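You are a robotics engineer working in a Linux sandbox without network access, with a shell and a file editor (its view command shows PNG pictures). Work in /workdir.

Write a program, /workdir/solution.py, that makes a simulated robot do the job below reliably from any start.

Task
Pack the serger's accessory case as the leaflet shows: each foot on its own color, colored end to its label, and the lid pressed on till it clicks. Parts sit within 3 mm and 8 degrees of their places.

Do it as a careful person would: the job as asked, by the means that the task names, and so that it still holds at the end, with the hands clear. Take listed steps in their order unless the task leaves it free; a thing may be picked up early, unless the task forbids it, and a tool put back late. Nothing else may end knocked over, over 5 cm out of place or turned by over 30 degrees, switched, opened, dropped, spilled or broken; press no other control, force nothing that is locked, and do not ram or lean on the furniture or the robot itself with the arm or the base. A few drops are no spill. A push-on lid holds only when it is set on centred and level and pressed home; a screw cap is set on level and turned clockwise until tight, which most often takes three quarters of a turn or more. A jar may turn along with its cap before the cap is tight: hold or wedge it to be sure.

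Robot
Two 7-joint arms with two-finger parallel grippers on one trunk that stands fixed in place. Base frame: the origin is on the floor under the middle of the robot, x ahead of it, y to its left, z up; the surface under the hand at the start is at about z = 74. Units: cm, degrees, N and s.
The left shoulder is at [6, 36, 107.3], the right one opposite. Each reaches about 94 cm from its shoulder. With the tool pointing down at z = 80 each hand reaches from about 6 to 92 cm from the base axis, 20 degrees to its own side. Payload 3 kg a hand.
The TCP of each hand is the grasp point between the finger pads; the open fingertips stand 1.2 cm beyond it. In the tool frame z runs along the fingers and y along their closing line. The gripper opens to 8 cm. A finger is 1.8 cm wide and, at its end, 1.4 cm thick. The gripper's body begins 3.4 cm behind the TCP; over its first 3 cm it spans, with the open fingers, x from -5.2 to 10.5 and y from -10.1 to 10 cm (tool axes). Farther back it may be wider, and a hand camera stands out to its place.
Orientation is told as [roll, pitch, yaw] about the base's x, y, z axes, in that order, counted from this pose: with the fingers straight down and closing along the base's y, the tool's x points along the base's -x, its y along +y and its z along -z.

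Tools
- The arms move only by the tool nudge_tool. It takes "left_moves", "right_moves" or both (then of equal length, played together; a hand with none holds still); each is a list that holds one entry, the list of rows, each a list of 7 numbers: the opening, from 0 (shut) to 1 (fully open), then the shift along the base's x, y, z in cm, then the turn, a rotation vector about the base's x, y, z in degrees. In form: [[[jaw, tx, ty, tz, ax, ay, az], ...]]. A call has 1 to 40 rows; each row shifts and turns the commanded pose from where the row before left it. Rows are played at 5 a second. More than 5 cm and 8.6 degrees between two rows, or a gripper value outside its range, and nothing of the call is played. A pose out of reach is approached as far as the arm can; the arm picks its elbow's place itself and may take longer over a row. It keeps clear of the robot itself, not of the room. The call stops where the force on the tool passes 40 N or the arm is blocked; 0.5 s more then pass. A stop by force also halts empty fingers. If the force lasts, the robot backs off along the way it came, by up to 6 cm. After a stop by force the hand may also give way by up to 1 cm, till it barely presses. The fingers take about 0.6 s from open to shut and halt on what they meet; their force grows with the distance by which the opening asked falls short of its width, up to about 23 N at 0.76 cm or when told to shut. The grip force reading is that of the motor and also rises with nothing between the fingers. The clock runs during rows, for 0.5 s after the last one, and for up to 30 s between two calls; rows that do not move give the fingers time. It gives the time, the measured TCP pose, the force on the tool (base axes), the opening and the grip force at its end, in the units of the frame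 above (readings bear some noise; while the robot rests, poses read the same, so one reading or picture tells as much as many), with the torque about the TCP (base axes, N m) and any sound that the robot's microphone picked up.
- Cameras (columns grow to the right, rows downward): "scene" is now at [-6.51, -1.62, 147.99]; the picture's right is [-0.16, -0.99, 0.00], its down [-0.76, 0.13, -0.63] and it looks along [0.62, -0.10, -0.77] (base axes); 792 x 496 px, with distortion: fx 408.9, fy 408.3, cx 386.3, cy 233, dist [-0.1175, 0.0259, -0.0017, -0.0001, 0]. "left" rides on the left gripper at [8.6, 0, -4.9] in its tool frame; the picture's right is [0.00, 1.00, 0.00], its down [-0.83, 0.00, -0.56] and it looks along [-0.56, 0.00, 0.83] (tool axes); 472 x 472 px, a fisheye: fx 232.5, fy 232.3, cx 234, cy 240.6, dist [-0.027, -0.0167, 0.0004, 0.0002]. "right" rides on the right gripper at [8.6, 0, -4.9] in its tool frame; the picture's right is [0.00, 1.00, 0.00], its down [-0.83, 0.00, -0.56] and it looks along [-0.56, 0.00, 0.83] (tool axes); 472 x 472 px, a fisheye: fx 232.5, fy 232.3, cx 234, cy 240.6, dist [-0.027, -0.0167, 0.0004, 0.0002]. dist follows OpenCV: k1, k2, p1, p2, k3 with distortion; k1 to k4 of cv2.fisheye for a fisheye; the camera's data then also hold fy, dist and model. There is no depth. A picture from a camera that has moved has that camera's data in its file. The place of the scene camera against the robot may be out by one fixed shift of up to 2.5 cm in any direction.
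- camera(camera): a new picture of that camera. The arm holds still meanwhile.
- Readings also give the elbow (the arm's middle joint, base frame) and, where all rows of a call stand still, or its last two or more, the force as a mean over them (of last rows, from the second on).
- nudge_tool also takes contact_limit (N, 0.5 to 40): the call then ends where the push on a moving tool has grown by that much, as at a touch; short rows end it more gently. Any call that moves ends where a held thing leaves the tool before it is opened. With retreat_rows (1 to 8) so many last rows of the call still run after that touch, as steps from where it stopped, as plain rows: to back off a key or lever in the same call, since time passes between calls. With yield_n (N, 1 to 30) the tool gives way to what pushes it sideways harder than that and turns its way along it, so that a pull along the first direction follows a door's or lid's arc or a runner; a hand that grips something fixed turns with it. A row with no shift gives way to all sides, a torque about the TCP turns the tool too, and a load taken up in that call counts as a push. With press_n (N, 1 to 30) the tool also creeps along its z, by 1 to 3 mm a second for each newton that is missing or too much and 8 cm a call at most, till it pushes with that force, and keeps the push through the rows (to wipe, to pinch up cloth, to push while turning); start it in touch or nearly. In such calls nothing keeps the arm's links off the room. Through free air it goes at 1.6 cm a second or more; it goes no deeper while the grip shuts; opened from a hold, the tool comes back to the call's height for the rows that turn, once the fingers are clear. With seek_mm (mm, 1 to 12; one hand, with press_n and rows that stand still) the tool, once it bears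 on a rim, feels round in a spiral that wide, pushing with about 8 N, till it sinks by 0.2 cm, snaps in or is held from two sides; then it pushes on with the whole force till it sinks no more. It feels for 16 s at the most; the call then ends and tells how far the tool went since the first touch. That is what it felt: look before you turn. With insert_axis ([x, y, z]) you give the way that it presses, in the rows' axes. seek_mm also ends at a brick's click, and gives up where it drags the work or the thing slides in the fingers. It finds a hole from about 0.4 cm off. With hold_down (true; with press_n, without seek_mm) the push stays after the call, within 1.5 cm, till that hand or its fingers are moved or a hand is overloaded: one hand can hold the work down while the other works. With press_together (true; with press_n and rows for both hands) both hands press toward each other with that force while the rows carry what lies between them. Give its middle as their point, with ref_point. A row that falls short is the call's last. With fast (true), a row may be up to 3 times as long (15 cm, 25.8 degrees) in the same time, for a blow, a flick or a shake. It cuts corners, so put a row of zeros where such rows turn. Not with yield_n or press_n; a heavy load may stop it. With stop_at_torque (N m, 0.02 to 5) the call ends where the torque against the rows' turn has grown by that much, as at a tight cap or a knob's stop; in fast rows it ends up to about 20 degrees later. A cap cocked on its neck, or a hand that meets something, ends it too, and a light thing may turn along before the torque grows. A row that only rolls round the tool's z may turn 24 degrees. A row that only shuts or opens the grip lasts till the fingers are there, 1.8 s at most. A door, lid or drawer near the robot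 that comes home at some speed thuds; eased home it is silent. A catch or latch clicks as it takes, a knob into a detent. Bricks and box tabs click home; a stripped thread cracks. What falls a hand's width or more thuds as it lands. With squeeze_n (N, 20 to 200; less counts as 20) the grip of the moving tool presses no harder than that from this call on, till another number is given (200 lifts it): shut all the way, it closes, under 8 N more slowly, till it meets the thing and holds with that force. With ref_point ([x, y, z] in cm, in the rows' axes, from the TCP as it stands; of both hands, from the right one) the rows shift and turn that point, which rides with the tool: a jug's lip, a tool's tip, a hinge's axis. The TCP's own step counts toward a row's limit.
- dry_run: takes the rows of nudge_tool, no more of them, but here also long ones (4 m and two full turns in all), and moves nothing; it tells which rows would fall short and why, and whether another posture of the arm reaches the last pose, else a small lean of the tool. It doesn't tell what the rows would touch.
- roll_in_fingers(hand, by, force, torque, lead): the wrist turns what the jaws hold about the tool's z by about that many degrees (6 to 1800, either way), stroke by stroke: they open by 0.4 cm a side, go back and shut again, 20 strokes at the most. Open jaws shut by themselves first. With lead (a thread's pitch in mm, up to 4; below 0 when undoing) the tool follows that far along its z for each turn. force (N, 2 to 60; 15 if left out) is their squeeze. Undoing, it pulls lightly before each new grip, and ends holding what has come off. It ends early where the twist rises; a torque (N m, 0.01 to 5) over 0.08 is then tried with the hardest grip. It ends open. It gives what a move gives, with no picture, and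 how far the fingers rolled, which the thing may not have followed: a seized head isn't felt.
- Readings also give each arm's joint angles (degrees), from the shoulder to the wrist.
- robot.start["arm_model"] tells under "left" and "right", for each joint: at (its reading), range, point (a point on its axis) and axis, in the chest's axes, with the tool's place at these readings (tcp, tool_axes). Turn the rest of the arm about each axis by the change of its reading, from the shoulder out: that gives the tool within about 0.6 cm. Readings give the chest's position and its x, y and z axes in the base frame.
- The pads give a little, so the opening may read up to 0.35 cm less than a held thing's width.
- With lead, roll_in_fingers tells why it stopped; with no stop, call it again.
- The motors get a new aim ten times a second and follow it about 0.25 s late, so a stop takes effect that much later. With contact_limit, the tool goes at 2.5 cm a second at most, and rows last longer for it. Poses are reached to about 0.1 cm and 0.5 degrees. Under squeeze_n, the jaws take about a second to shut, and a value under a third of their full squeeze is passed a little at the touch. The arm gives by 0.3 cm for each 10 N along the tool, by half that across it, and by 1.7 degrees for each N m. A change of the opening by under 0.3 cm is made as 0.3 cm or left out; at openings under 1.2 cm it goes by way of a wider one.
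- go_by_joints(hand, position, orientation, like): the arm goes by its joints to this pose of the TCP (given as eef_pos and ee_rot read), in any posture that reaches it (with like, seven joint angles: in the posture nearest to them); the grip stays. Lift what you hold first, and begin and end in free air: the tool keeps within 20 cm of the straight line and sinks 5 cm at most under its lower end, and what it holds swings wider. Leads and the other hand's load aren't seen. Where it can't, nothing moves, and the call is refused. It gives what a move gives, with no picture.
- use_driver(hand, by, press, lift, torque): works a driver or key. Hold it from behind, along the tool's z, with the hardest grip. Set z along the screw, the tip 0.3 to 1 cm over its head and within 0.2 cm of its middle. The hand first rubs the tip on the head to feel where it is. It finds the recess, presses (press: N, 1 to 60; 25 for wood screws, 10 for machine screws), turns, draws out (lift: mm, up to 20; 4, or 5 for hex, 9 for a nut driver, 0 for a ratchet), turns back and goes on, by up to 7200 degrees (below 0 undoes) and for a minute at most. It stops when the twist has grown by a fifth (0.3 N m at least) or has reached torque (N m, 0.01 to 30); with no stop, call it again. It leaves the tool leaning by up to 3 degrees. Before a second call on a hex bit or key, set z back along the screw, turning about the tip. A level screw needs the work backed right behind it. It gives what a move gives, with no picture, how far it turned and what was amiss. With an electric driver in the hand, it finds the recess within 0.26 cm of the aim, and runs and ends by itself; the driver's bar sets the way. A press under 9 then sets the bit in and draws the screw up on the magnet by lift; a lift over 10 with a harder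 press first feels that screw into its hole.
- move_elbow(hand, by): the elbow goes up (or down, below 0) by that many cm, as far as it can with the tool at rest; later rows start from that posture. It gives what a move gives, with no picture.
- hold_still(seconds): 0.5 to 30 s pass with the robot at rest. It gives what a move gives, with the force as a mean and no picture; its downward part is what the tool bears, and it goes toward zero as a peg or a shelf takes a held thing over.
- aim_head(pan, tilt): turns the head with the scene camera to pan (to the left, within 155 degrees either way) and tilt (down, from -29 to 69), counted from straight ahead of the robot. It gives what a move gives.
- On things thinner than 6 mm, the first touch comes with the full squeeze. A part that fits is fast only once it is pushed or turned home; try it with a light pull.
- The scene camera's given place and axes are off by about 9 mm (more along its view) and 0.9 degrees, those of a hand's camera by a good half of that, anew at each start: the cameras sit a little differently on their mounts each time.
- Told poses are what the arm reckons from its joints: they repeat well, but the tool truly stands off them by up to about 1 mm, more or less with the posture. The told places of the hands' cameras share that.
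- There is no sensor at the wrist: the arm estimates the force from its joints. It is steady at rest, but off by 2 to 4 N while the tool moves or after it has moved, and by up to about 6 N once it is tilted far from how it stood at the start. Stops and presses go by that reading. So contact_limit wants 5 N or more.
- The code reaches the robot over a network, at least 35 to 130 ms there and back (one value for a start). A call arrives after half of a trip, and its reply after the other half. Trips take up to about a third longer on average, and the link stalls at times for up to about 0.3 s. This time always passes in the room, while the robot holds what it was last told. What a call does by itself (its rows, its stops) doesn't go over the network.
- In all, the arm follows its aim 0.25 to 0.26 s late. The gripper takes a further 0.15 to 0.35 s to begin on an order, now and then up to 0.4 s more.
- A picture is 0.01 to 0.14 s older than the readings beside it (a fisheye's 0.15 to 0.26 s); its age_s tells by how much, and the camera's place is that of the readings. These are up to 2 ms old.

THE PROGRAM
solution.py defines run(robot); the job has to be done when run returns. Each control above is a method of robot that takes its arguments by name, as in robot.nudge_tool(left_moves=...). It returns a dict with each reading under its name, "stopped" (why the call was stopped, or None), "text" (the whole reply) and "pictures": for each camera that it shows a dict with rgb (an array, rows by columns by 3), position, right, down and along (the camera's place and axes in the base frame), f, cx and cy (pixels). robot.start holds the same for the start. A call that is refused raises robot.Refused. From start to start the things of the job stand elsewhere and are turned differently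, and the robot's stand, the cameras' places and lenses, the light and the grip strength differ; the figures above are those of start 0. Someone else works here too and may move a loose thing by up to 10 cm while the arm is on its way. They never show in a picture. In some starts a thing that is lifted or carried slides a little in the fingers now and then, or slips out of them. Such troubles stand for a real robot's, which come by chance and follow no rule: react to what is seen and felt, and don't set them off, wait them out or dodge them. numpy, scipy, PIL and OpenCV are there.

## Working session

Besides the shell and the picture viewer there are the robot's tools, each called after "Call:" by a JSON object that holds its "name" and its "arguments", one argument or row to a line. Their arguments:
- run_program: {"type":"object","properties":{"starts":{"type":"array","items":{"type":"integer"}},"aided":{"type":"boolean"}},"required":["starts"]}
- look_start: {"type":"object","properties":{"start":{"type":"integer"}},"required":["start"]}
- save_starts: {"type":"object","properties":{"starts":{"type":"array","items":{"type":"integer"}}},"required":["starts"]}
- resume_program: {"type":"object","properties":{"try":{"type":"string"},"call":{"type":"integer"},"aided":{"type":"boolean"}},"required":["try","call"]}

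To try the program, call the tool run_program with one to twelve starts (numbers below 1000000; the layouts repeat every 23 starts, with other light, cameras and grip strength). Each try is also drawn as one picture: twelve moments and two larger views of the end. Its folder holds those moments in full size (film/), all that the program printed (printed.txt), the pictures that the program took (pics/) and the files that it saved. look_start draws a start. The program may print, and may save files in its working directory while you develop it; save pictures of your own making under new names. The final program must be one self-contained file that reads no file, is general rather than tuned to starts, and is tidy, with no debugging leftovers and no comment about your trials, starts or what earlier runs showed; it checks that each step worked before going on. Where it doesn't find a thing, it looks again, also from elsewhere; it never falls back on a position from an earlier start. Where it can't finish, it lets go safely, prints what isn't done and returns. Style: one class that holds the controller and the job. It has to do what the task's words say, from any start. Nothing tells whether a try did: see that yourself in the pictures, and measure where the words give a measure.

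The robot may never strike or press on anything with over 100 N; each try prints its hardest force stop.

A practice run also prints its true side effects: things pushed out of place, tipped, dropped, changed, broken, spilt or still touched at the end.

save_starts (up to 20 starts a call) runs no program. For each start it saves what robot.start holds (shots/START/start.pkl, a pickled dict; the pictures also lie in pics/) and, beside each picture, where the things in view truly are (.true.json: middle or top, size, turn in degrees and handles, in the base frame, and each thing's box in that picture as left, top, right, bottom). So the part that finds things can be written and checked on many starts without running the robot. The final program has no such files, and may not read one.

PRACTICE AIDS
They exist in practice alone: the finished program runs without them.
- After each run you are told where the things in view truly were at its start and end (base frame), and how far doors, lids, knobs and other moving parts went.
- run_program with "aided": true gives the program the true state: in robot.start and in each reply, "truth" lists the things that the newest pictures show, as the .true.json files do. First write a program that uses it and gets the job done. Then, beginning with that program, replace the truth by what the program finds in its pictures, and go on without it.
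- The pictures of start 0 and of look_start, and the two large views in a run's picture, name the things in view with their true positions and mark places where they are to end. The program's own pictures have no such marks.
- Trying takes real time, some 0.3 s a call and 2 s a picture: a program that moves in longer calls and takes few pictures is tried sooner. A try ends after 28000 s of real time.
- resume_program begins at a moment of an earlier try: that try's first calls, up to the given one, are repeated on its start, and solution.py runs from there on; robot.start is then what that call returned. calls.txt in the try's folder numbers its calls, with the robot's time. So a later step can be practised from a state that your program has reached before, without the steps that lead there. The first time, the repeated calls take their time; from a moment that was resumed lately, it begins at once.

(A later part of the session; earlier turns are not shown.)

```bash
cd /workdir && ls && wc -l src/*.py && cat src/c_vision.py
```

```text
dev
pics
runs
shots
solution.py
src
start0
tmp
  161 src/a_geometry.py
   85 src/b_models.py
  377 src/c_vision.py
  292 src/d_planning.py
  493 src/e_packer.py
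 1408 total
# ------------------------------------------------------------------------------------------------ vision

MOUNT = pose_from_axes(Y, unit(np.array([-0.827, 0, -0.562])), unit(np.array([-0.562, 0, 0.827])), (8.6, 0, -4.88))


# Colours as log(red / green), log(blue / green) and log(brightness): their means, spreads and correlations.
SHADES = {'table': ((0.14, -0.22, 4.7), (0.025, 0.035, 0.35), (-0.6, -0.4, 0.3)),
          'mat': ((-0.30, -0.04, 4.1), (0.04, 0.025, 0.35), (0.4, -0.2, 0.2)),
          'wood': ((0.21, -0.35, 4.7), (0.04, 0.08, 0.41), (-0.7, -0.1, 0.4)),
          'veiled mat': ((-0.19, 0.01, 4.4), (0.035, 0.025, 0.3), (0.4, -0.2, -0.1)),
          'veiled table': ((0.03, -0.07, 4.6), (0.035, 0.04, 0.3), (-0.6, 0, 0)),
          'felt': ((0.09, -0.04, 4.1), (0.04, 0.065, 0.3), (-0.8, 0.2, -0.3)),
          'white': ((0.0, 0.01, 4.9), (0.022, 0.028, 0.35), (-0.6, -0.3, 0.4)),
          'steel': ((0.0, 0.03, 4.6), (0.045, 0.053, 0.5), (-0.5, -0.4, 0.6)),
          'black': ((-0.01, -0.01, 3.3), (0.1, 0.09, 0.52), (-0.2, 0.1, 0.5)),
          'cream': ((0.07, -0.39, 4.4), (0.05, 0.087, 0.47), (-0.4, -0.1, 0.6)),
          'brass': ((0.27, -1.08, 4.4), (0.11, 0.27, 0.43), (-0.5, 0.2, 0.4)),
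          'pink': ((0.49, 0.24, 4.8), (0.057, 0.032, 0.47), (0.3, -0.3, 0.3)),
          'red': ((1.08, -0.09, 4.4), (0.27, 0.14, 0.45), (-0.2, -0.3, 0.4)),
          'orange': ((0.66, -0.78, 4.5), (0.12, 0.33, 0.46), (-0.8, -0.4, 0.4)),
          'yellow': ((0.27, -1.16, 4.6), (0.062, 0.44, 0.42), (-0.8, -0.6, 0.3)),
          'green': ((-0.70, -0.65, 3.9), (0.24, 0.17, 0.5), (0.6, 0.3, 0.5)),
          'blue': ((-0.31, 0.59, 4.3), (0.16, 0.13, 0.5), (-0.85, -0.2, 0.2)),
          'purple': ((0.36, 0.69, 4.2), (0.11, 0.17, 0.52), (0.8, -0.4, -0.2))}
# Materials that can show in more shades than their own.
LOOKS = {'knob': ('wood', 'table'), 'clear': ('veiled mat', 'veiled table'), 'print': ('white', 'felt', 'black')}
ON_GROUND = (0.5, 0.5, 0.02, 0.1, 0.1, 4)
USUAL_TINT = np.array([0.07, -0.12])


def view_of(picture, mount, tint):
    """A hand camera's picture, with the tool's pose at that moment and the calibrated camera pose."""
    axes = Rotation.from_matrix(np.column_stack([picture['right'], picture['down'], picture['along']])).as_matrix()
    tool = pose_from_axes(*axes.T, picture['position']) @ inv(MOUNT)
    rgb = np.asarray(picture['rgb'], np.float32)
    logs = np.log(cv2.GaussianBlur(rgb, (0, 0), 0.8) / np.exp(np.float32([tint[0], 0, tint[1]])) + 1.5)
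    centre = np.array([picture['cx'], picture['cy']])
    rows, columns = np.indices(rgb.shape[:2])
    return Record(light=cv2.GaussianBlur((rgb / 255) ** 2.2, (0, 0), 0.6), likelihoods={}, backdrop={},
                  colour=np.dstack([logs[..., ::2] - logs[..., 1:2], logs.max(-1)]),
                  usable=((np.hypot(columns - centre[0], rows - centre[1]) < 222) & (rows < 375)).astype(np.uint8),
                  tool=tool, camera=tool @ mount, focus=np.array([picture['f'], picture['fy']]), centre=centre,
                  lens=np.r_[np.asarray(picture['dist'])[::-1], 1])


def project(view, points, camera=None):
    local = carry(inv(view.camera if camera is None else camera), points)
    off_axis = np.hypot(local[..., 0], local[..., 1]) + 1e-9
    bend = np.minimum(np.arctan2(off_axis, local[..., 2]), 1.4)
    return local[..., :2] * (bend * np.polyval(view.lens, bend * bend) / off_axis)[..., None] * view.focus + view.centre


def rays_of(view, pixels):
    flat = (pixels - view.centre) / view.focus
    bend = radius = norm(flat, axis=-1, keepdims=True) + 1e-9
    for _ in range(5):
        bend = radius / np.polyval(view.lens, bend * bend)
    return np.concatenate([flat * np.sin(bend) / radius, np.cos(bend)], -1) @ view.camera[:3, :3].T


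def sample(image, pixels):
    """The image's values at an array of pixel places."""
    rows = np.asarray(pixels, np.float32).reshape(-1, pixels.shape[-2], 2)
    values = cv2.remap(image, rows, None, cv2.INTER_LINEAR)
    return values.reshape(pixels.shape[:-1] + image.shape[2:])


def silhouette(view, bodies):
    """The pixels that show convex bodies, each given by its corners, with a rim round them."""
    covered = np.zeros_like(view.usable)
    for corners in bodies:
        points = (corners[:, None] + corners).reshape(-1, 3) / 2
        points = points[carry(inv(view.camera), points)[:, 2] > 0]
        if len(points):
            cv2.fillConvexPoly(covered, cv2.convexHull(project(view, points).round().astype(np.int32)), 1)
    return cv2.dilate(covered, np.ones((7, 7), np.uint8))


def screened(view, things):
    """The view without the pixels that show these models at these poses."""
    bodies = [carry(pose, rings.reshape(-1, 3)) for model, pose in things for _, rings in model.solids]
    return altered(view, usable=view.usable & ~silhouette(view, bodies))


def without_floor(view, mat):
    """The view without what lies beyond the table's near edge."""
    rays = rays_of(view, np.dstack(np.indices(view.usable.shape)[::-1]))
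    inward = np.cross(carry(mat, X * WORK_AREA[0, 0]) - view.camera[:3, 3], mat[:3, 1])
    return altered(view, usable=view.usable & (rays @ inward > 0))


def against_case(view, case):
    """The view, told where the case's own colours are, so that they do not pass for parts."""
    backdrop = {name: silhouette(view, [carry(case, rings[1]) for material, rings in CASE.solids if material == name])
                for name in set(CASE.materials) - {'wood'}}
    return altered(view, backdrop={name: mask for name, mask in backdrop.items() if mask.any()})


def likelihood(view, shade):
    if shade not in view.likelihoods:
        mean, spread, (a, b, c) = SHADES[shade]
        whitening = np.float32(inv(np.linalg.cholesky(np.outer(spread, spread) * [[1, a, b], [a, 1, c], [b, c, 1]])))
        distances = cv2.transform(cv2.transform(view.colour - np.float32(mean), whitening) ** 2, np.ones((1, 3)))
        view.likelihoods[shade] = (1 + distances / 6) ** -4.5 * np.linalg.det(whitening)
    return view.likelihoods[shade]


def evidence(view, material):
    """Per pixel, from -1 to 1: whether it shows this material rather than another. Blur eats into the rims of things,
    so these are widened. Steel mirrors what is round it and the lid is faint, so they count less; bright dots are
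    small but telling, and count more."""
    if material == 'dot':
        contrast = cv2.morphologyEx(view.colour[..., 2], cv2.MORPH_TOPHAT, np.ones((9, 9)))
        verdict = np.clip(cv2.dilate(contrast, np.ones((4, 4))) / 0.25 - 2, -1, 1)
    else:
        looks = LOOKS.get(material, [material])
        own = sum(likelihood(view, shade) for shade in looks)
        other = 1 + sum(likelihood(view, shade) * (1 if shade in ('table', 'mat', 'wood') else 0.08)
                        for shade in SHADES if shade not in looks)
        other = other + sum(likelihood(view, shade) * mask for shade, mask in view.backdrop.items())
        verdict = (own - other) / (own + other)
    verdict = cv2.dilate(verdict, cv2.getStructuringElement(cv2.MORPH_CROSS, (3, 3)))
    return {'steel': 0.4 * verdict + 0.1, 'clear': 0.05 * verdict, 'dot': 5 * verdict}.get(material, verdict) * view.usable


def support(model, poses, view, maps):
    """For a stack of poses: the area (square cm) by which the picture speaks for each, and the area in sight."""
    eyes = carry(inv(poses), view.camera[None, :3, 3])
    sight = (eyes - model.skin).astype(np.float32)
    distances = norm(sight, axis=-1)
    areas = np.maximum((sight * model.facets).sum(-1), 0) * (distances.mean() / distances) ** 2 / distances
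    ways, which = np.unique(np.round(unit(eyes[:, 0]) * 3), axis=0, return_inverse=True)
    areas *= np.array([exposed(model, tuple(way)) for way in ways])[which.ravel()]
    pixels = project(view, carry(poses, model.skin))
    total = sum((sample(maps[name], pixels[:, model.paint == name]) * areas[:, model.paint == name]).sum(1)
                for name in maps)
    return total, (sample(view.usable, pixels) * areas).sum(1)


def evidence_maps(model, view):
    return {name: evidence(view, name) for name in set(model.paint)}


def climb(worth, spread, rounds=7, count=160):
    """The step of the highest worth, by drawing ever closer around the best draws."""
    random, step, spread = np.random.default_rng(0), np.zeros(len(spread)), np.array(spread, float)
    for _ in range(rounds):
        draws = np.vstack([step, step + random.normal(size=(count, len(step))) * spread])
        best = draws[np.argsort(-worth(draws))[:count // 8]]
        step, spread = best.mean(0), 0.7 * best.std(0) + 0.3 * spread
    return step


def patches(view, material, height):
    """Middles of the patches of a material, taken to lie at this height, with their areas; largest first."""
    mask = cv2.morphologyEx((evidence(view, material) > 0.2).astype(np.uint8), cv2.MORPH_OPEN, np.ones((2, 2)))
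    _, _, stats, middles = cv2.connectedComponentsWithStats(mask)
    rays, eye = rays_of(view, middles[1:]), view.camera[:3, 3]
    depths = (height - eye[2]) / np.minimum(rays[:, 2], -1e-3)
    areas = stats[1:, 4] * (depths / view.focus[0]) ** 2
    return [(eye + rays[i] * depths[i], areas[i]) for i in np.argsort(-areas) if rays[i, 2] < -0.4]


def search(thing, place, views, supports):
    """The pose that best explains a patch of the thing's mark near a place, and what speaks for that pose."""
    model, maps = thing.model, [evidence_maps(thing.model, view) for view in views]

    def worth(poses):
        return np.mean([support(model, poses, view, known)[0] for view, known in zip(views, maps)], 0)

    def varied(start, steps):
        poses = moved(start, np.c_[steps[:, :2], 0 * steps[:, 0]], steps[:, 2:])
        return settled(model, moved(poses, start[:3, :3] @ mark - poses[:, :3, :3] @ mark), supports)

    mark, slack, results = model.skin[model.paint == thing.mark].mean(0), 0.3 + 0.08 * model.high[0], []
    for roll, doubt in thing.rests:
        starts = pose_of(turn=np.outer(np.arange(0, 360, 15), Z)) @ pose_of(turn=X * roll)
        starts = settled(model, moved(starts, place - starts[:, :3, :3] @ mark), supports)
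        sight = place - views[0].camera[:3, 3]
        starts = settled(model, moved(starts, np.outer(carry(starts, mark[None])[:, 0, 2] - place[2], sight / sight[2])),
                         supports)
        first = worth(starts)
        rival = np.argmax(np.where(starts[:, :3, 0] @ starts[first.argmax(), :3, 0] < 0.5, first, -np.inf))
        for start in starts[[first.argmax(), rival]]:
            def tilt_worth(steps):
                return worth(varied(start, steps)) - 0.015 * norm(steps[:, 2:4], axis=1)
            step = climb(tilt_worth, (slack, slack, thing.tilt, thing.tilt, 12))[None]
            results.append((tilt_worth(step)[0] - doubt, varied(start, step)[0]))
    return max(results, key=lambda result: result[0])


def find_mat(views, near):
    maps = [evidence_maps(MAT, view) for view in views]

    def placed(steps):
        return pose_of(np.r_[near[:2], TABLE_TOP] + steps * (1, 1, 0), steps * Z)

    step = climb(lambda steps: sum(support(MAT, placed(steps), view, known)[0] for view, known in zip(views, maps)),
                 (8, 8, 5), rounds=9, count=64)
    return fit(MAT, placed(step), views, ON_GROUND, reaches=(8, 5, 3, 2))


def find_leaflet(views, mat):
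    """The leaflet's pose, from the white foot of its front page with bare table round it; None if there is none."""
    maps = [{'white': white, 'bare': -white} for white in (evidence(view, 'white') for view in views)]

    def placed(steps):
        return mat @ pose_of(X * (MAT.high[0] + 5) + steps * (1, 1, 0), steps * Z)

    def counted(steps):
        return sum(np.array(support(LEAFLET_FOOT, placed(steps), view, known)) for view, known in zip(views, maps))

    step = climb(lambda steps: counted(steps)[0], (3, 12, 4), rounds=10)
    total, area = counted(step[None])[:, 0]
    return fit(LEAFLET, placed(step), views, ON_GROUND, reaches=(5, 3, 2)) if total > 0.5 * area else None


def find_edges(model, pose, view, reach):
    """Model points on visible edges, each with the edge's normal in the picture and where it was found."""
    eye, points = view.camera[:3, 3], carry(pose, model.edges)
    pixels = project(view, points)
    normals = unit(project(view, carry(pose, model.edges + 0.01 * model.tangents)) - pixels)[:, ::-1] * (1, -1)
    (depth_a, face_a), (depth_b, face_b) = [cast(model, pose, eye, rays_of(view, pixels + side * normals))
                                            for side in (-0.6, 0.6)]
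    depth_a, depth_b = np.minimum(depth_a, 1e3), np.minimum(depth_b, 1e3)
    outline = abs(depth_a - depth_b) > 0.6
    seam = model.materials[model.owner[face_a]] != model.materials[model.owner[face_b]]
    crease = (model.planes[face_a, :3] * model.planes[face_b, :3]).sum(1) < 0.7
    on_surface = abs(np.minimum(depth_a, depth_b) - norm(points - eye, axis=1)) < 0.25
    keep = np.flatnonzero(on_surface & (outline | seam | crease) & (sample(view.usable, pixels) > 0))
    steps = np.arange(-reach - 1.5, reach + 1.6, 0.5)
    lines = pixels[keep, None] + normals[keep, None] * steps[:, None]
    if not len(keep):
        return Record(points=points[:0], normals=normals[:0], found=pixels[:0], weights=np.zeros(0))
    profile = sample(view.light, lines)
    slope = norm(profile[:, 2:] - profile[:, :-2], axis=-1)
    before, middle, after = slope[:, :-2], slope[:, 1:-1], slope[:, 2:]
    peaks = np.where((middle >= before) & (middle > after), middle, 0)
    best = (peaks * np.exp(-(steps[2:-2] / reach) ** 2)).argmax(1)
    before, peak, after = [values[np.arange(len(keep)), best] for values in (before, peaks, after)]
    offset = steps[2:-2][best] + 0.25 * np.clip((after - before) / (2 * peak - before - after + 1e-9), -1, 1)
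    return Record(points=model.edges[keep], normals=normals[keep], found=pixels[keep] + normals[keep] * offset[:, None],
                  weights=np.minimum(2 * peak / (profile.mean((1, 2)) + 0.01), 1) * np.where((outline | seam)[keep], 1, 0.6))


def edge_gaps(edges, pose, view, camera=None):
    return ((project(view, carry(pose, edges.points), camera) - edges.found) * edges.normals).sum(1)


def descend(gaps_of, weights, step, spread, reach):
    """Gauss-Newton steps on edge gaps, heedless of mistaken edges and held near zero by the spread."""
    for _ in range(3):
        gaps = gaps_of(step)
        slopes = np.array([gaps_of(step + nudge) - gaps for nudge in np.eye(len(step)) * 1e-3]) / 1e-3
        weighted = slopes * weights ** 2 / (1 + (gaps * 4 / reach) ** 2)
        step = step - np.linalg.solve(weighted @ slopes.T + np.diag(spread ** -2.0), weighted @ gaps + step / spread ** 2)
    return step


def fit(model, pose, views, spread, anchor=None, reaches=(5, 4, 3, 2, 2)):
    """Fits a pose to edges. It is held near the anchor by a spread for each of the anchor's own six axes."""
    anchor = pose if anchor is None else anchor

    def gaps_of(step):
        trial = anchor @ pose_of(step[:3], step[3:])
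        return np.concatenate([edge_gaps(edges, trial, view) for edges, view in zip(found, views)])

    for reach in reaches:
        found = [find_edges(model, pose, view, reach) for view in views]
        step = descend(gaps_of, np.concatenate([edges.weights for edges in found]),
                       np.r_[change(np.eye(4), inv(anchor) @ pose)], np.array(spread, float), reach)
        pose = anchor @ pose_of(step[:3], step[3:])
    return pose


def calibrate(views, mount, case, reaches=(16, 12, 9, 9, 6, 6, 4, 3, 2, 2)):
    """Fits the camera's place on the hand and the case's place on the mat to several views of the case."""
    def varied(step):
        return mount @ pose_of(step[:3], step[3:6]), moved(case, (*step[6:8], 0), Z * step[8])

    def gaps_of(step):
        new_mount, new_case = varied(step)
        return np.concatenate([edge_gaps(edges, new_case, view, view.tool @ new_mount)
                               for edges, view in zip(found, views)])

    for reach in reaches:
        found = [find_edges(CASE, case, view, reach) for view in views]
        weights = np.concatenate([edges.weights for edges in found])
        mount, case = varied(descend(gaps_of, weights, np.zeros(9), np.ones(9), reach))
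        for view in views:
            view.camera = view.tool @ mount
    return mount, case


def sharpness(model, pose, view):
    """From 0 to 1: the share of the model's visible edges that the picture shows just where they should be."""
    edges = find_edges(model, pose, view, 3)
    return np.minimum(2.5 * edges.weights, 1) @ np.exp(-(edge_gaps(edges, pose, view) / 0.9) ** 2) / (len(edges.weights) + 3)


def tint_of(views, case):
    """The colour cast that is left in these views of the case's wood."""
    points, hues = carry(case, CASE.skin[(CASE.paint == 'wood') & (CASE.skin[:, 2] > 1.9)]), []
    for view in views:
        pixels = project(view, points)
        hues.append(sample(view.colour, pixels)[sample(view.usable, pixels) > 0, :2])
    return np.median(np.vstack(hues), 0) - (0.22, -0.33)


def find_case(views):
    """The case's rough pose, from the colours of its pockets, or None."""
    results = [search(altered(EMPTY_CASE, mark=colour), place, [view], [(MAT, pose_of((*place[:2], TABLE_TOP)))])
               for view in views for colour in ('purple', 'blue', 'red')
               for place, area in patches(view, colour, TABLE_TOP + 2.9)[:4]
               if 1 < area < 20 and 30 < place[0] < 100 and abs(place[1]) < 40]
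    worth, pose = max(results, key=lambda result: result[0], default=(0, None))
    return pose if worth > 12 else None


def nearest_views(views, place, count):
    """The views that show a place best."""
    def flaw(view):
        pixel = project(view, place[None])
        return norm(view.camera[:3, 3] - place) + norm(pixel - view.centre) / 20 + 100 * (sample(view.usable, pixel)[0] == 0)
    return sorted(views, key=flaw)[:count]


def lies_level(model, pose, supports):
    """Whether the middle of the model is borne by the highest ground under it."""
    middle = carry(pose, (model.low + model.high) / 2)
    corners = carry(pose, model.corners)
    return ground_under(supports, (corners + middle) / 2).min() == ground_under(supports, corners).max()


def locate(thing, place, views, supports):
    """The thing's pose near a place and how much speaks for it. If it lies level, the first view's edges refine it."""
    worth, pose = search(thing, place, views, supports)
    upward = abs(pose[2, :3]).argmax()
    middle = carry(pose, (thing.model.low + thing.model.high) / 2)
    turn = turn_between(pose[:3, upward] * np.sign(pose[2, upward]), Z)
    flat = settled(thing.model, (pose_of(middle, turn) @ pose_of(-middle) @ pose)[None], supports)[0]
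    if lies_level(thing.model, flat, supports):
        vertical = np.arange(3) == upward
        pose = fit(thing.outline, flat, views[:1], np.r_[np.where(vertical, 0.02, 0.4), np.where(vertical, 5, 0.1)])
    return Record(pose=pose, worth=worth)


def fit_at_seat(thing, seat, views):
    """Fits a part to the edges at its seat, starting from each way in which it may lie in it or be caught on its rim.
    Tells the best pose, how sharp that is, and how far the part's top is from where it should be."""
    model, above_rim = thing.model, thing.model.edges[:, 2] > thing.depth + 0.05
    crown, tip = altered(model, edges=model.edges[above_rim], tangents=model.tangents[above_rim]), 14 / model.high[0]
    ways = [((0.35, 0, 0.25), -tip * Y), ((0.45, 0, 0.5), 0 * Y), ((0, 0.3, 0.3), 20 * X), ((0, 0.45, 0.5), 42 * X)]
    starts = [pose_of(np.multiply(shift, (side, side, 1)), side * turn) for shift, turn in ways for side in (1, -1)]
    poses = [fit(crown, seat @ start, views, (0.2, 0.2, 0.15, 5, 3, 3), reaches=(4, 3, 2, 2)) for start in [np.eye(4), *starts]]
    scores = [np.mean([sharpness(crown, pose, view) for view in views]) for pose in poses]
    best = np.argmax(scores + 0.02 * (np.arange(len(poses)) == 0))
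    return Record(pose=poses[best], sharpness=scores[best],
                  miss=norm(carry(poses[best], crown.edges) - carry(seat, crown.edges), axis=1).max())


def in_work_area(points, mat, margin=0.0):
    local = carry(inv(mat), points)[..., :2]
    return ((local > WORK_AREA[0] + margin) & (local < WORK_AREA[1] - margin)).all(-1)


def spot(thing, views, mat, supports):
    """The likeliest sighting of a thing anywhere in these views, or None."""
    places, height = [], TABLE_TOP + 0.5 + thing.model.skin[thing.model.paint == thing.mark, 2].mean()
    size = norm(thing.model.facets[thing.model.paint == thing.mark], axis=1).sum() / 4
    seen = [(place, area) for view in views for place, area in patches(view, thing.mark, height)
            if 0.1 < area / size < 4 and in_work_area(place, mat)]
    for place, _ in sorted(seen, key=lambda patch: abs(np.log(patch[1] / size))):
        if all(norm(place - other) > 3 for other in places):
            places.append(place)
    return max((locate(thing, place, nearest_views(views, place, 2), supports) for place in places[:5]),
               key=lambda sighting: sighting.worth, default=None)
```

```bash
cd /workdir && cat src/a_geometry.py src/b_models.py
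```

```text
"""Packs the serger's accessory case and presses its lid on.

Everything is found in the hand cameras' pictures. Lengths are in cm, angles in degrees, and a pose is a
4 x 4 matrix in the base frame.
"""
from itertools import islice, product
from types import SimpleNamespace as Record

import cv2
import numpy as np
from numpy.linalg import inv, norm
from scipy.spatial import ConvexHull
from scipy.spatial.transform import Rotation

# ---------------------------------------------------------------------------------------------- geometry

X, Y, Z = np.eye(3)


def unit(vector):
    return vector / (norm(vector, axis=-1, keepdims=True) + 1e-12)


def altered(record, **changes):
    return Record(**{**vars(record), **changes})


def pose_of(place=(0, 0, 0), turn=(0, 0, 0)):
    """Poses from places and rotation vectors; either may be a stack."""
    place, turn = np.broadcast_arrays(np.asarray(place, float), np.asarray(turn, float))
    pose = np.zeros(place.shape[:-1] + (4, 4))
    pose[..., :3, :3] = Rotation.from_rotvec(turn.copy(), degrees=True).as_matrix()
    pose[..., :3, 3], pose[..., 3, 3] = place, 1
    return pose


def pose_from_axes(x, y, z, place):
    return np.vstack([np.column_stack([x, y, z, place]), [0, 0, 0, 1]])


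def moved(pose, shift=(0, 0, 0), turn=(0, 0, 0)):
    """The pose, shifted and turned about its own origin, both in base axes."""
    return pose_of(pose[..., :3, 3] + shift, turn) @ pose_of(-pose[..., :3, 3]) @ pose


def change(old, new):
    """The shift and the turn that take one pose to another."""
    turn = Rotation.from_matrix(new[..., :3, :3] @ np.swapaxes(old[..., :3, :3], -1, -2))
    return new[..., :3, 3] - old[..., :3, 3], turn.as_rotvec(degrees=True)


def carry(pose, points):
    return np.asarray(points) @ np.swapaxes(pose[..., :3, :3], -1, -2) + (
        pose[:3, 3] if pose.ndim == 2 else pose[:, None, :3, 3])


def heading(vector):
    return np.degrees(np.arctan2(vector[..., 1], vector[..., 0]))


def angle(a, b):
    return np.degrees(np.arccos(np.clip((unit(a) * unit(b)).sum(-1), -1, 1)))


def turn_between(a, b):
    """The shortest turn that takes one direction to another."""
    return unit(np.cross(a, b)) * angle(a, b)[..., None]


def combinations(*choices):
    return np.array(list(product(*choices)), float).T


def box(material, xs, ys, zs):
    """A solid: its material and two rings of corners. A single number is a half width."""
    xs, ys, zs = [(-span, span) if np.isscalar(span) else span for span in (xs, ys, zs)]
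    ring = [(xs[0], ys[0]), (xs[1], ys[0]), (xs[1], ys[1]), (xs[0], ys[1])]
    return material, np.array([[(x, y, z) for x, y in ring] for z in zs], float)


def slab(material, *ends):
    """A solid between two level rectangles, each given as (xs, ys, z)."""
    return material, np.array([box(material, xs, ys, (z, z))[1][0] for xs, ys, z in ends])


def cone(material, axis, centre, span, radii, sides=12):
    turns = np.arange(sides) * 2 * np.pi / sides
    ring = np.outer(np.cos(turns), np.roll(axis, 1)) + np.outer(np.sin(turns), np.roll(axis, 2))
    return material, np.array([centre + axis * end + ring * radius for end, radius in zip(span, radii)])


def shape(*solids, spacing=0.2):
    """A model made of convex solids, with points spread along their edges and over their faces."""
    planes, edges, tangents, skin = [], [], [], []
    for index, (_, rings) in enumerate(solids):
        hull = ConvexHull(rings.reshape(-1, 3))
        planes.append(np.unique(hull.equations.round(5) + 0.0, axis=0))
        for a, b in zip(np.vstack([*rings, rings[0]]), np.vstack([*np.roll(rings, 1, axis=1), rings[1]])):
            count = int(norm(b - a) / spacing + 0.7)
            edges += [a + (b - a) * (i + 0.5) / count for i in range(count)]
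            tangents += [unit(b - a)] * count
        for (a, b, c), plane in zip(hull.points[hull.simplices], hull.equations):
            area = norm(np.cross(b - a, c - a)) / 2
            count = int(area / (1.6 * spacing) ** 2) + 1
            shares = (np.outer(np.arange(count), (0.7549, 0.5698)) + 1 / 3) % 1
            shares = np.where(shares.sum(1, keepdims=True) > 1, 1 - shares, shares)
            skin += [(*point, *plane[:3] * area / count, index) for point in a + shares @ [b - a, c - a]]
    single = np.unique(np.round(np.array(edges) / 0.05 + 0.013), axis=0, return_index=True)[1]
    counts = [len(faces) for faces in planes]
    corners, skin = np.vstack([rings.reshape(-1, 3) for _, rings in solids]), np.array(skin)
    model = Record(solids=solids, planes=np.vstack(planes), first=np.cumsum([0] + counts[:-1]),
                   owner=np.repeat(range(len(solids)), counts), materials=np.array([m for m, _ in solids]),
                   edges=np.array(edges)[single], tangents=np.array(tangents)[single], corners=corners,
                   low=corners.min(0), high=corners.max(0), exposure={})
    outside = clearance(model, np.eye(4), skin[:, :3] + 0.005 * unit(skin[:, 3:6])) > 0
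    skin = skin[outside]
    model.skin, model.facets, model.paint = skin[:, :3], skin[:, 3:6], model.materials[skin[:, 6].astype(int)]
    return model


def cast(model, pose, eyes, rays):
    """For each ray from its eye: how far it goes to the model (inf if it misses), and the face it meets."""
    normals = model.planes[:, :3] @ pose[:3, :3].T
    slope = normals @ rays.T + 1e-12
    reach = -(normals @ np.atleast_2d(eyes - pose[:3, 3]).T + model.planes[:, 3:]) / slope
    entering = np.where(slope < 0, reach, -np.inf)
    enter = np.maximum.reduceat(entering, model.first)
    leave = np.minimum.reduceat(np.where(slope > 0, reach, np.inf), model.first)
    enter[(enter > leave) | (enter < 0)] = np.inf
    return enter.min(0), np.where(model.owner[:, None] == enter.argmin(0), entering, -np.inf).argmax(0)


def clearance(model, pose, points):
    """How far points lie outside the model, face by face (below 0 inside it)."""
    heights = carry(inv(pose), points) @ model.planes[:, :3].T + model.planes[:, 3]
    return np.maximum.reduceat(heights, model.first, axis=-1).min(-1)


def exposed(model, direction):
    """Which of the model's face points can be seen from a direction in its own axes."""
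    if direction not in model.exposure:
        way = unit(np.array(direction, float))
        model.exposure[direction] = cast(model, np.eye(4), model.skin + 200 * way, -way[None])[0] > 199.8
    return model.exposure[direction]


def ground_under(supports, points):
    """The height of the table, or of the highest support, under each point."""
    heights = np.full(points.shape[:-1], TABLE_TOP)
    for model, pose in supports:
        over = (abs(carry(inv(pose), points)[..., :2]) < model.high[:2]).all(-1)
        heights[over] = np.maximum(heights[over], pose[2, 3] + model.high[2])
    return heights


def settled(model, poses, supports):
    """The poses, raised or lowered till the model touches what is under it."""
    points = carry(poses, model.edges[::3])
    gaps = (points[..., 2] - ground_under(supports, points)).min(-1)
    return moved(poses, np.multiply.outer(max(model.low[2], 0) - gaps, Z))

# ------------------------------------------------------------------------------------------------ models

TABLE_TOP = 74.0
MAT = shape(box('mat', 15, 38, (0, 0.9)), spacing=1.0)
FOOT_COLOURS = ['red', 'blue', 'yellow', 'green', 'purple', 'orange']
FOOT_PLACES = dict(zip(FOOT_COLOURS, np.linspace(-9.5, 9.5, 6)))
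RECESSES = [((-10.6, -5.9), (0.55, 3.15)), ((-5.9, -3.7), (1.16, 2.54)), ((-1.19, 4.81), (0.95, 2.75)),
            ((7.48, 9.58), (0.8, 2.9)), ((-10.6, -3.6), (4.65, 6.05)), ((-3.6, -0.8), (4.35, 6.35)),
            ((2.53, 8.13), (4.65, 6.05)), ((8.13, 9.53), (4.05, 6.65))]
CASE = shape(box('wood', 12.35, 7.77, (0, 1.2)), box('wood', 11.8, 7.2, (1.2, 1.99)),
             *[box('felt', xs, ys, (1.99, 2)) for xs, ys in RECESSES],
             *[box(colour, (x - 1, x + 1), (-5.27, -0.67), (1.99, 2)) for colour, x in FOOT_PLACES.items()],
             *[box('white', (x - 1.71, x + 1.71), (-6.78, -5.56), (1.99, 2)) for x in FOOT_PLACES.values()], spacing=0.4)


def foot(colour, top, trim):
    """A presser foot along x: a steel sole, the coloured block at -x and two walls that end in steel."""
    solids = [box('steel', 2.18, 0.87, (0.05, 0.22)), box(colour, (-2.09, -0.35), 0.87, (0.22, top))]
    for side in (-1, 1):
        solids += [box(colour, (-0.35, 0.85), (0.61 * side, 0.89 * side), (0.22, 1.04)),
                   box('steel', (0.85, 2.07), (0.57 * side, 0.83 * side), (0.22, 1.19))]
    trims = {'wheel': [cone('steel', Z, X * -1.27, (top, top + 0.32), (0.48, 0.48))],
             'roller': [box('steel', (-1.45, -1.0), 0.65, (top, top + 0.16))],
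             'wires': [box('steel', (-1.87, -0.47), ys, (top, top + 0.07)) for ys in ((-0.33, -0.23), (0.23, 0.33))]}
    return shape(*solids, *trims[trim])


def part(name, model, mark, seat, turn=0, **special):
    """A part with the material that marks it and its pose in the case. Its grips are places along it, best first; its
    rests are the rolls at which it can lie, each with the doubt about it; its spins are turns that leave it alike.
    Where a part on its side looks much the same, the jaws' reading tells the two apart."""
    usual = Record(name=name, model=model, outline=model, mark=mark, seat=pose_of(seat, Z * turn),
                   depth=0.5, hover=3.2, grips=(0, 0.3, -0.3), grip_height=0.75, tilt=12, spins=(0,), least_worth=1.5,
                   rests=[(0, 0), (90, 0.3), (-90, 0.3), (180, 1)], upright_widths=(0, 8))
    return altered(usual, **special)


THIMBLE = shape(*[cone('brass', Z, 0, span, radii) for span, radii in [
    ((0, 0.3), (0.98, 0.86)), ((0.3, 1.77), (0.86, 0.75)), ((1.77, 2.08), (0.75, 0.53)), ((2.08, 2.2), (0.53, 0.15))]])
NEEDLE_CASE = shape(box('pink', 2.85, 0.76, (0.08, 1.45)))
OIL = shape(box('cream', (-3.28, 1.08), 1.15, (0.08, 1.65)), box('print', (-2.57, 0.44), 0.8, (1.65, 1.7)),
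            cone('red', X, Z * 0.85, (1.08, 1.98), (0.56, 0.56)), cone('red', X, Z * 0.85, (1.98, 3.35), (0.33, 0.17)))
INSERTER = shape(box('black', (-3.4, 2.22), 0.6, (0, 1.22)), box('black', (2.22, 3.38), 1.17, (0, 1.38)),
                 *[box('dot', (2.66, 2.94), ys, (1.38, 1.4)) for ys in ((-0.54, -0.26), (0.26, 0.54))])
BRUSH = shape(box('white', (-4.8, 2.25), 0.59, (0, 1.21)), box('steel', (2.25, 3.14), 0.72, (0, 1.25)),
              box('black', (3.14, 4.76), 0.84, (0.03, 1.16)))

# In the leaflet's order.
PARTS = [part(name + ' foot', foot(colour, top, trim), colour, (FOOT_PLACES[colour], -2.97, 1.5), 90)
         for name, colour, top, trim in [('piping', 'yellow', 1.34, 'wires'), ('elastic', 'blue', 1.22, 'roller'),
                                         ('blind hem', 'red', 1.18, 'wheel'), ('cording', 'orange', 1.47, 'wires'),
                                         ('ruffle', 'purple', 1.38, 'roller'), ('beading', 'green', 1.3, 'wheel')]] + [
    part('thimble', THIMBLE, 'brass', (8.53, 1.85, 1.5), 90, grips=(0,), spins=range(0, 360, 30), rests=[(0, 0), (96, -0.25)],
         upright_widths=(0, 1.71)),
    part('needle case', NEEDLE_CASE, 'pink', (1.81, 1.85, 1.5), grips=(0, 0.4, -0.4, 1.7, -1.7), spins=(0, 180),
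         rests=[(0, 0), (90, 9)], upright_widths=(1.47, 8)),
    part('oil bottle', OIL, 'cream', (-7.15, 1.85, 1.5), grips=(-0.45, -1.2, -2.2)),
    part('needle inserter', INSERTER, 'black', (6.03, 5.35, 1.5), grips=(0.3, -0.3, 0.8, -1.2, -2.3),
         rests=[(0, 0), (90, 0.3), (-90, 0.3), (180, 0.3)]),
    part('looper brush', BRUSH, 'white', (-5.7, 5.35, 1.5), grips=(0.9, 0.3, -1, -2.4, -3.5, 3.6), rests=[(0, 0), (90, 0.3)])]

FINGER = shape(box('black', 0.9, (0, 1.4), (-0.5, 1.22)), slab('steel', (1.1, (2.0, 3.3), -2.2), (0.9, (0.3, 1.4), -0.5)),
               box('steel', 1.1, (1.6, 3.3), (-3.4, -2.2)), spacing=0.4)
HAND = shape(box('hand', 2.4, 10.1, (-10.5, -3.4)), box('hand', (-5.2, -2.4), 2, (-7.8, -3.8)),
             box('hand', (7.5, 11), 1.5, (-7.8, -4.3)), box('hand', (2.4, 7.5), 1.5, (-9, -7)),
             cone('hand', Z, 0, (-26, -10.5), (4.5, 4.5)), cone('hand', Z, 0, (-16, -12), (10, 10)), spacing=1.3)
KNOB = box('knob', 2.95, 0.79, (3.6, 5.6))
LID = part('lid', shape(box('clear', 12.15, 7.55, (0, 3.6)), KNOB, spacing=0.5), 'knob', (0, 0, 1.2), outline=shape(KNOB),
           depth=0.8, hover=4.2, grips=(0,), grip_height=4.3, tilt=2, spins=(0, 180), least_worth=15, rests=[(0, 0)])
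THINGS = {thing.name: thing for thing in [*PARTS, LID]}
CASE_BLOCK = shape(box('wood', 12.35, 7.77, (0, 2)), spacing=1.0)
EMPTY_CASE = Record(name='case', model=CASE, rests=[(0, 0.0)], tilt=0)
LEAFLET = shape(slab('white', ((0, 19.3), 21, 0), ((9.5, 9.8), 21, 26.5)), spacing=1.0)
LEAFLET_FOOT = shape(slab('white', ((0, 0.1), 21, 0), ((1.1, 1.2), 21, 3)), box('bare', (-2.5, 0), 24, (-0.01, 0)),
                     box('bare', (0, 5), (-25, -22), (-0.01, 0)), box('bare', (0, 5), (22, 25), (-0.01, 0)), spacing=0.6)
# Round the mat: the corners of the work area, which begins at the table's edge, what lies beyond it on either side,
# and every place where the leaflet might stand.
WORK_AREA = np.array([(-41.5, -46), (30, 60)])
SURROUNDS = shape(box('bare', 60, (62, 70), (0, 80)), box('bare', 60, (-70, -44), (0, 8)), spacing=10)
LEAFLET_ROW = shape(slab('white', ((17, 37), 45, 0), ((26.5, 27.5), 45, 26.5)), spacing=10)


def fingers(tool, opening):
    return [(FINGER, tool @ pose_of(turn=Z * turn) @ pose_of(Y * opening / 2)) for turn in (0, 180)]
```

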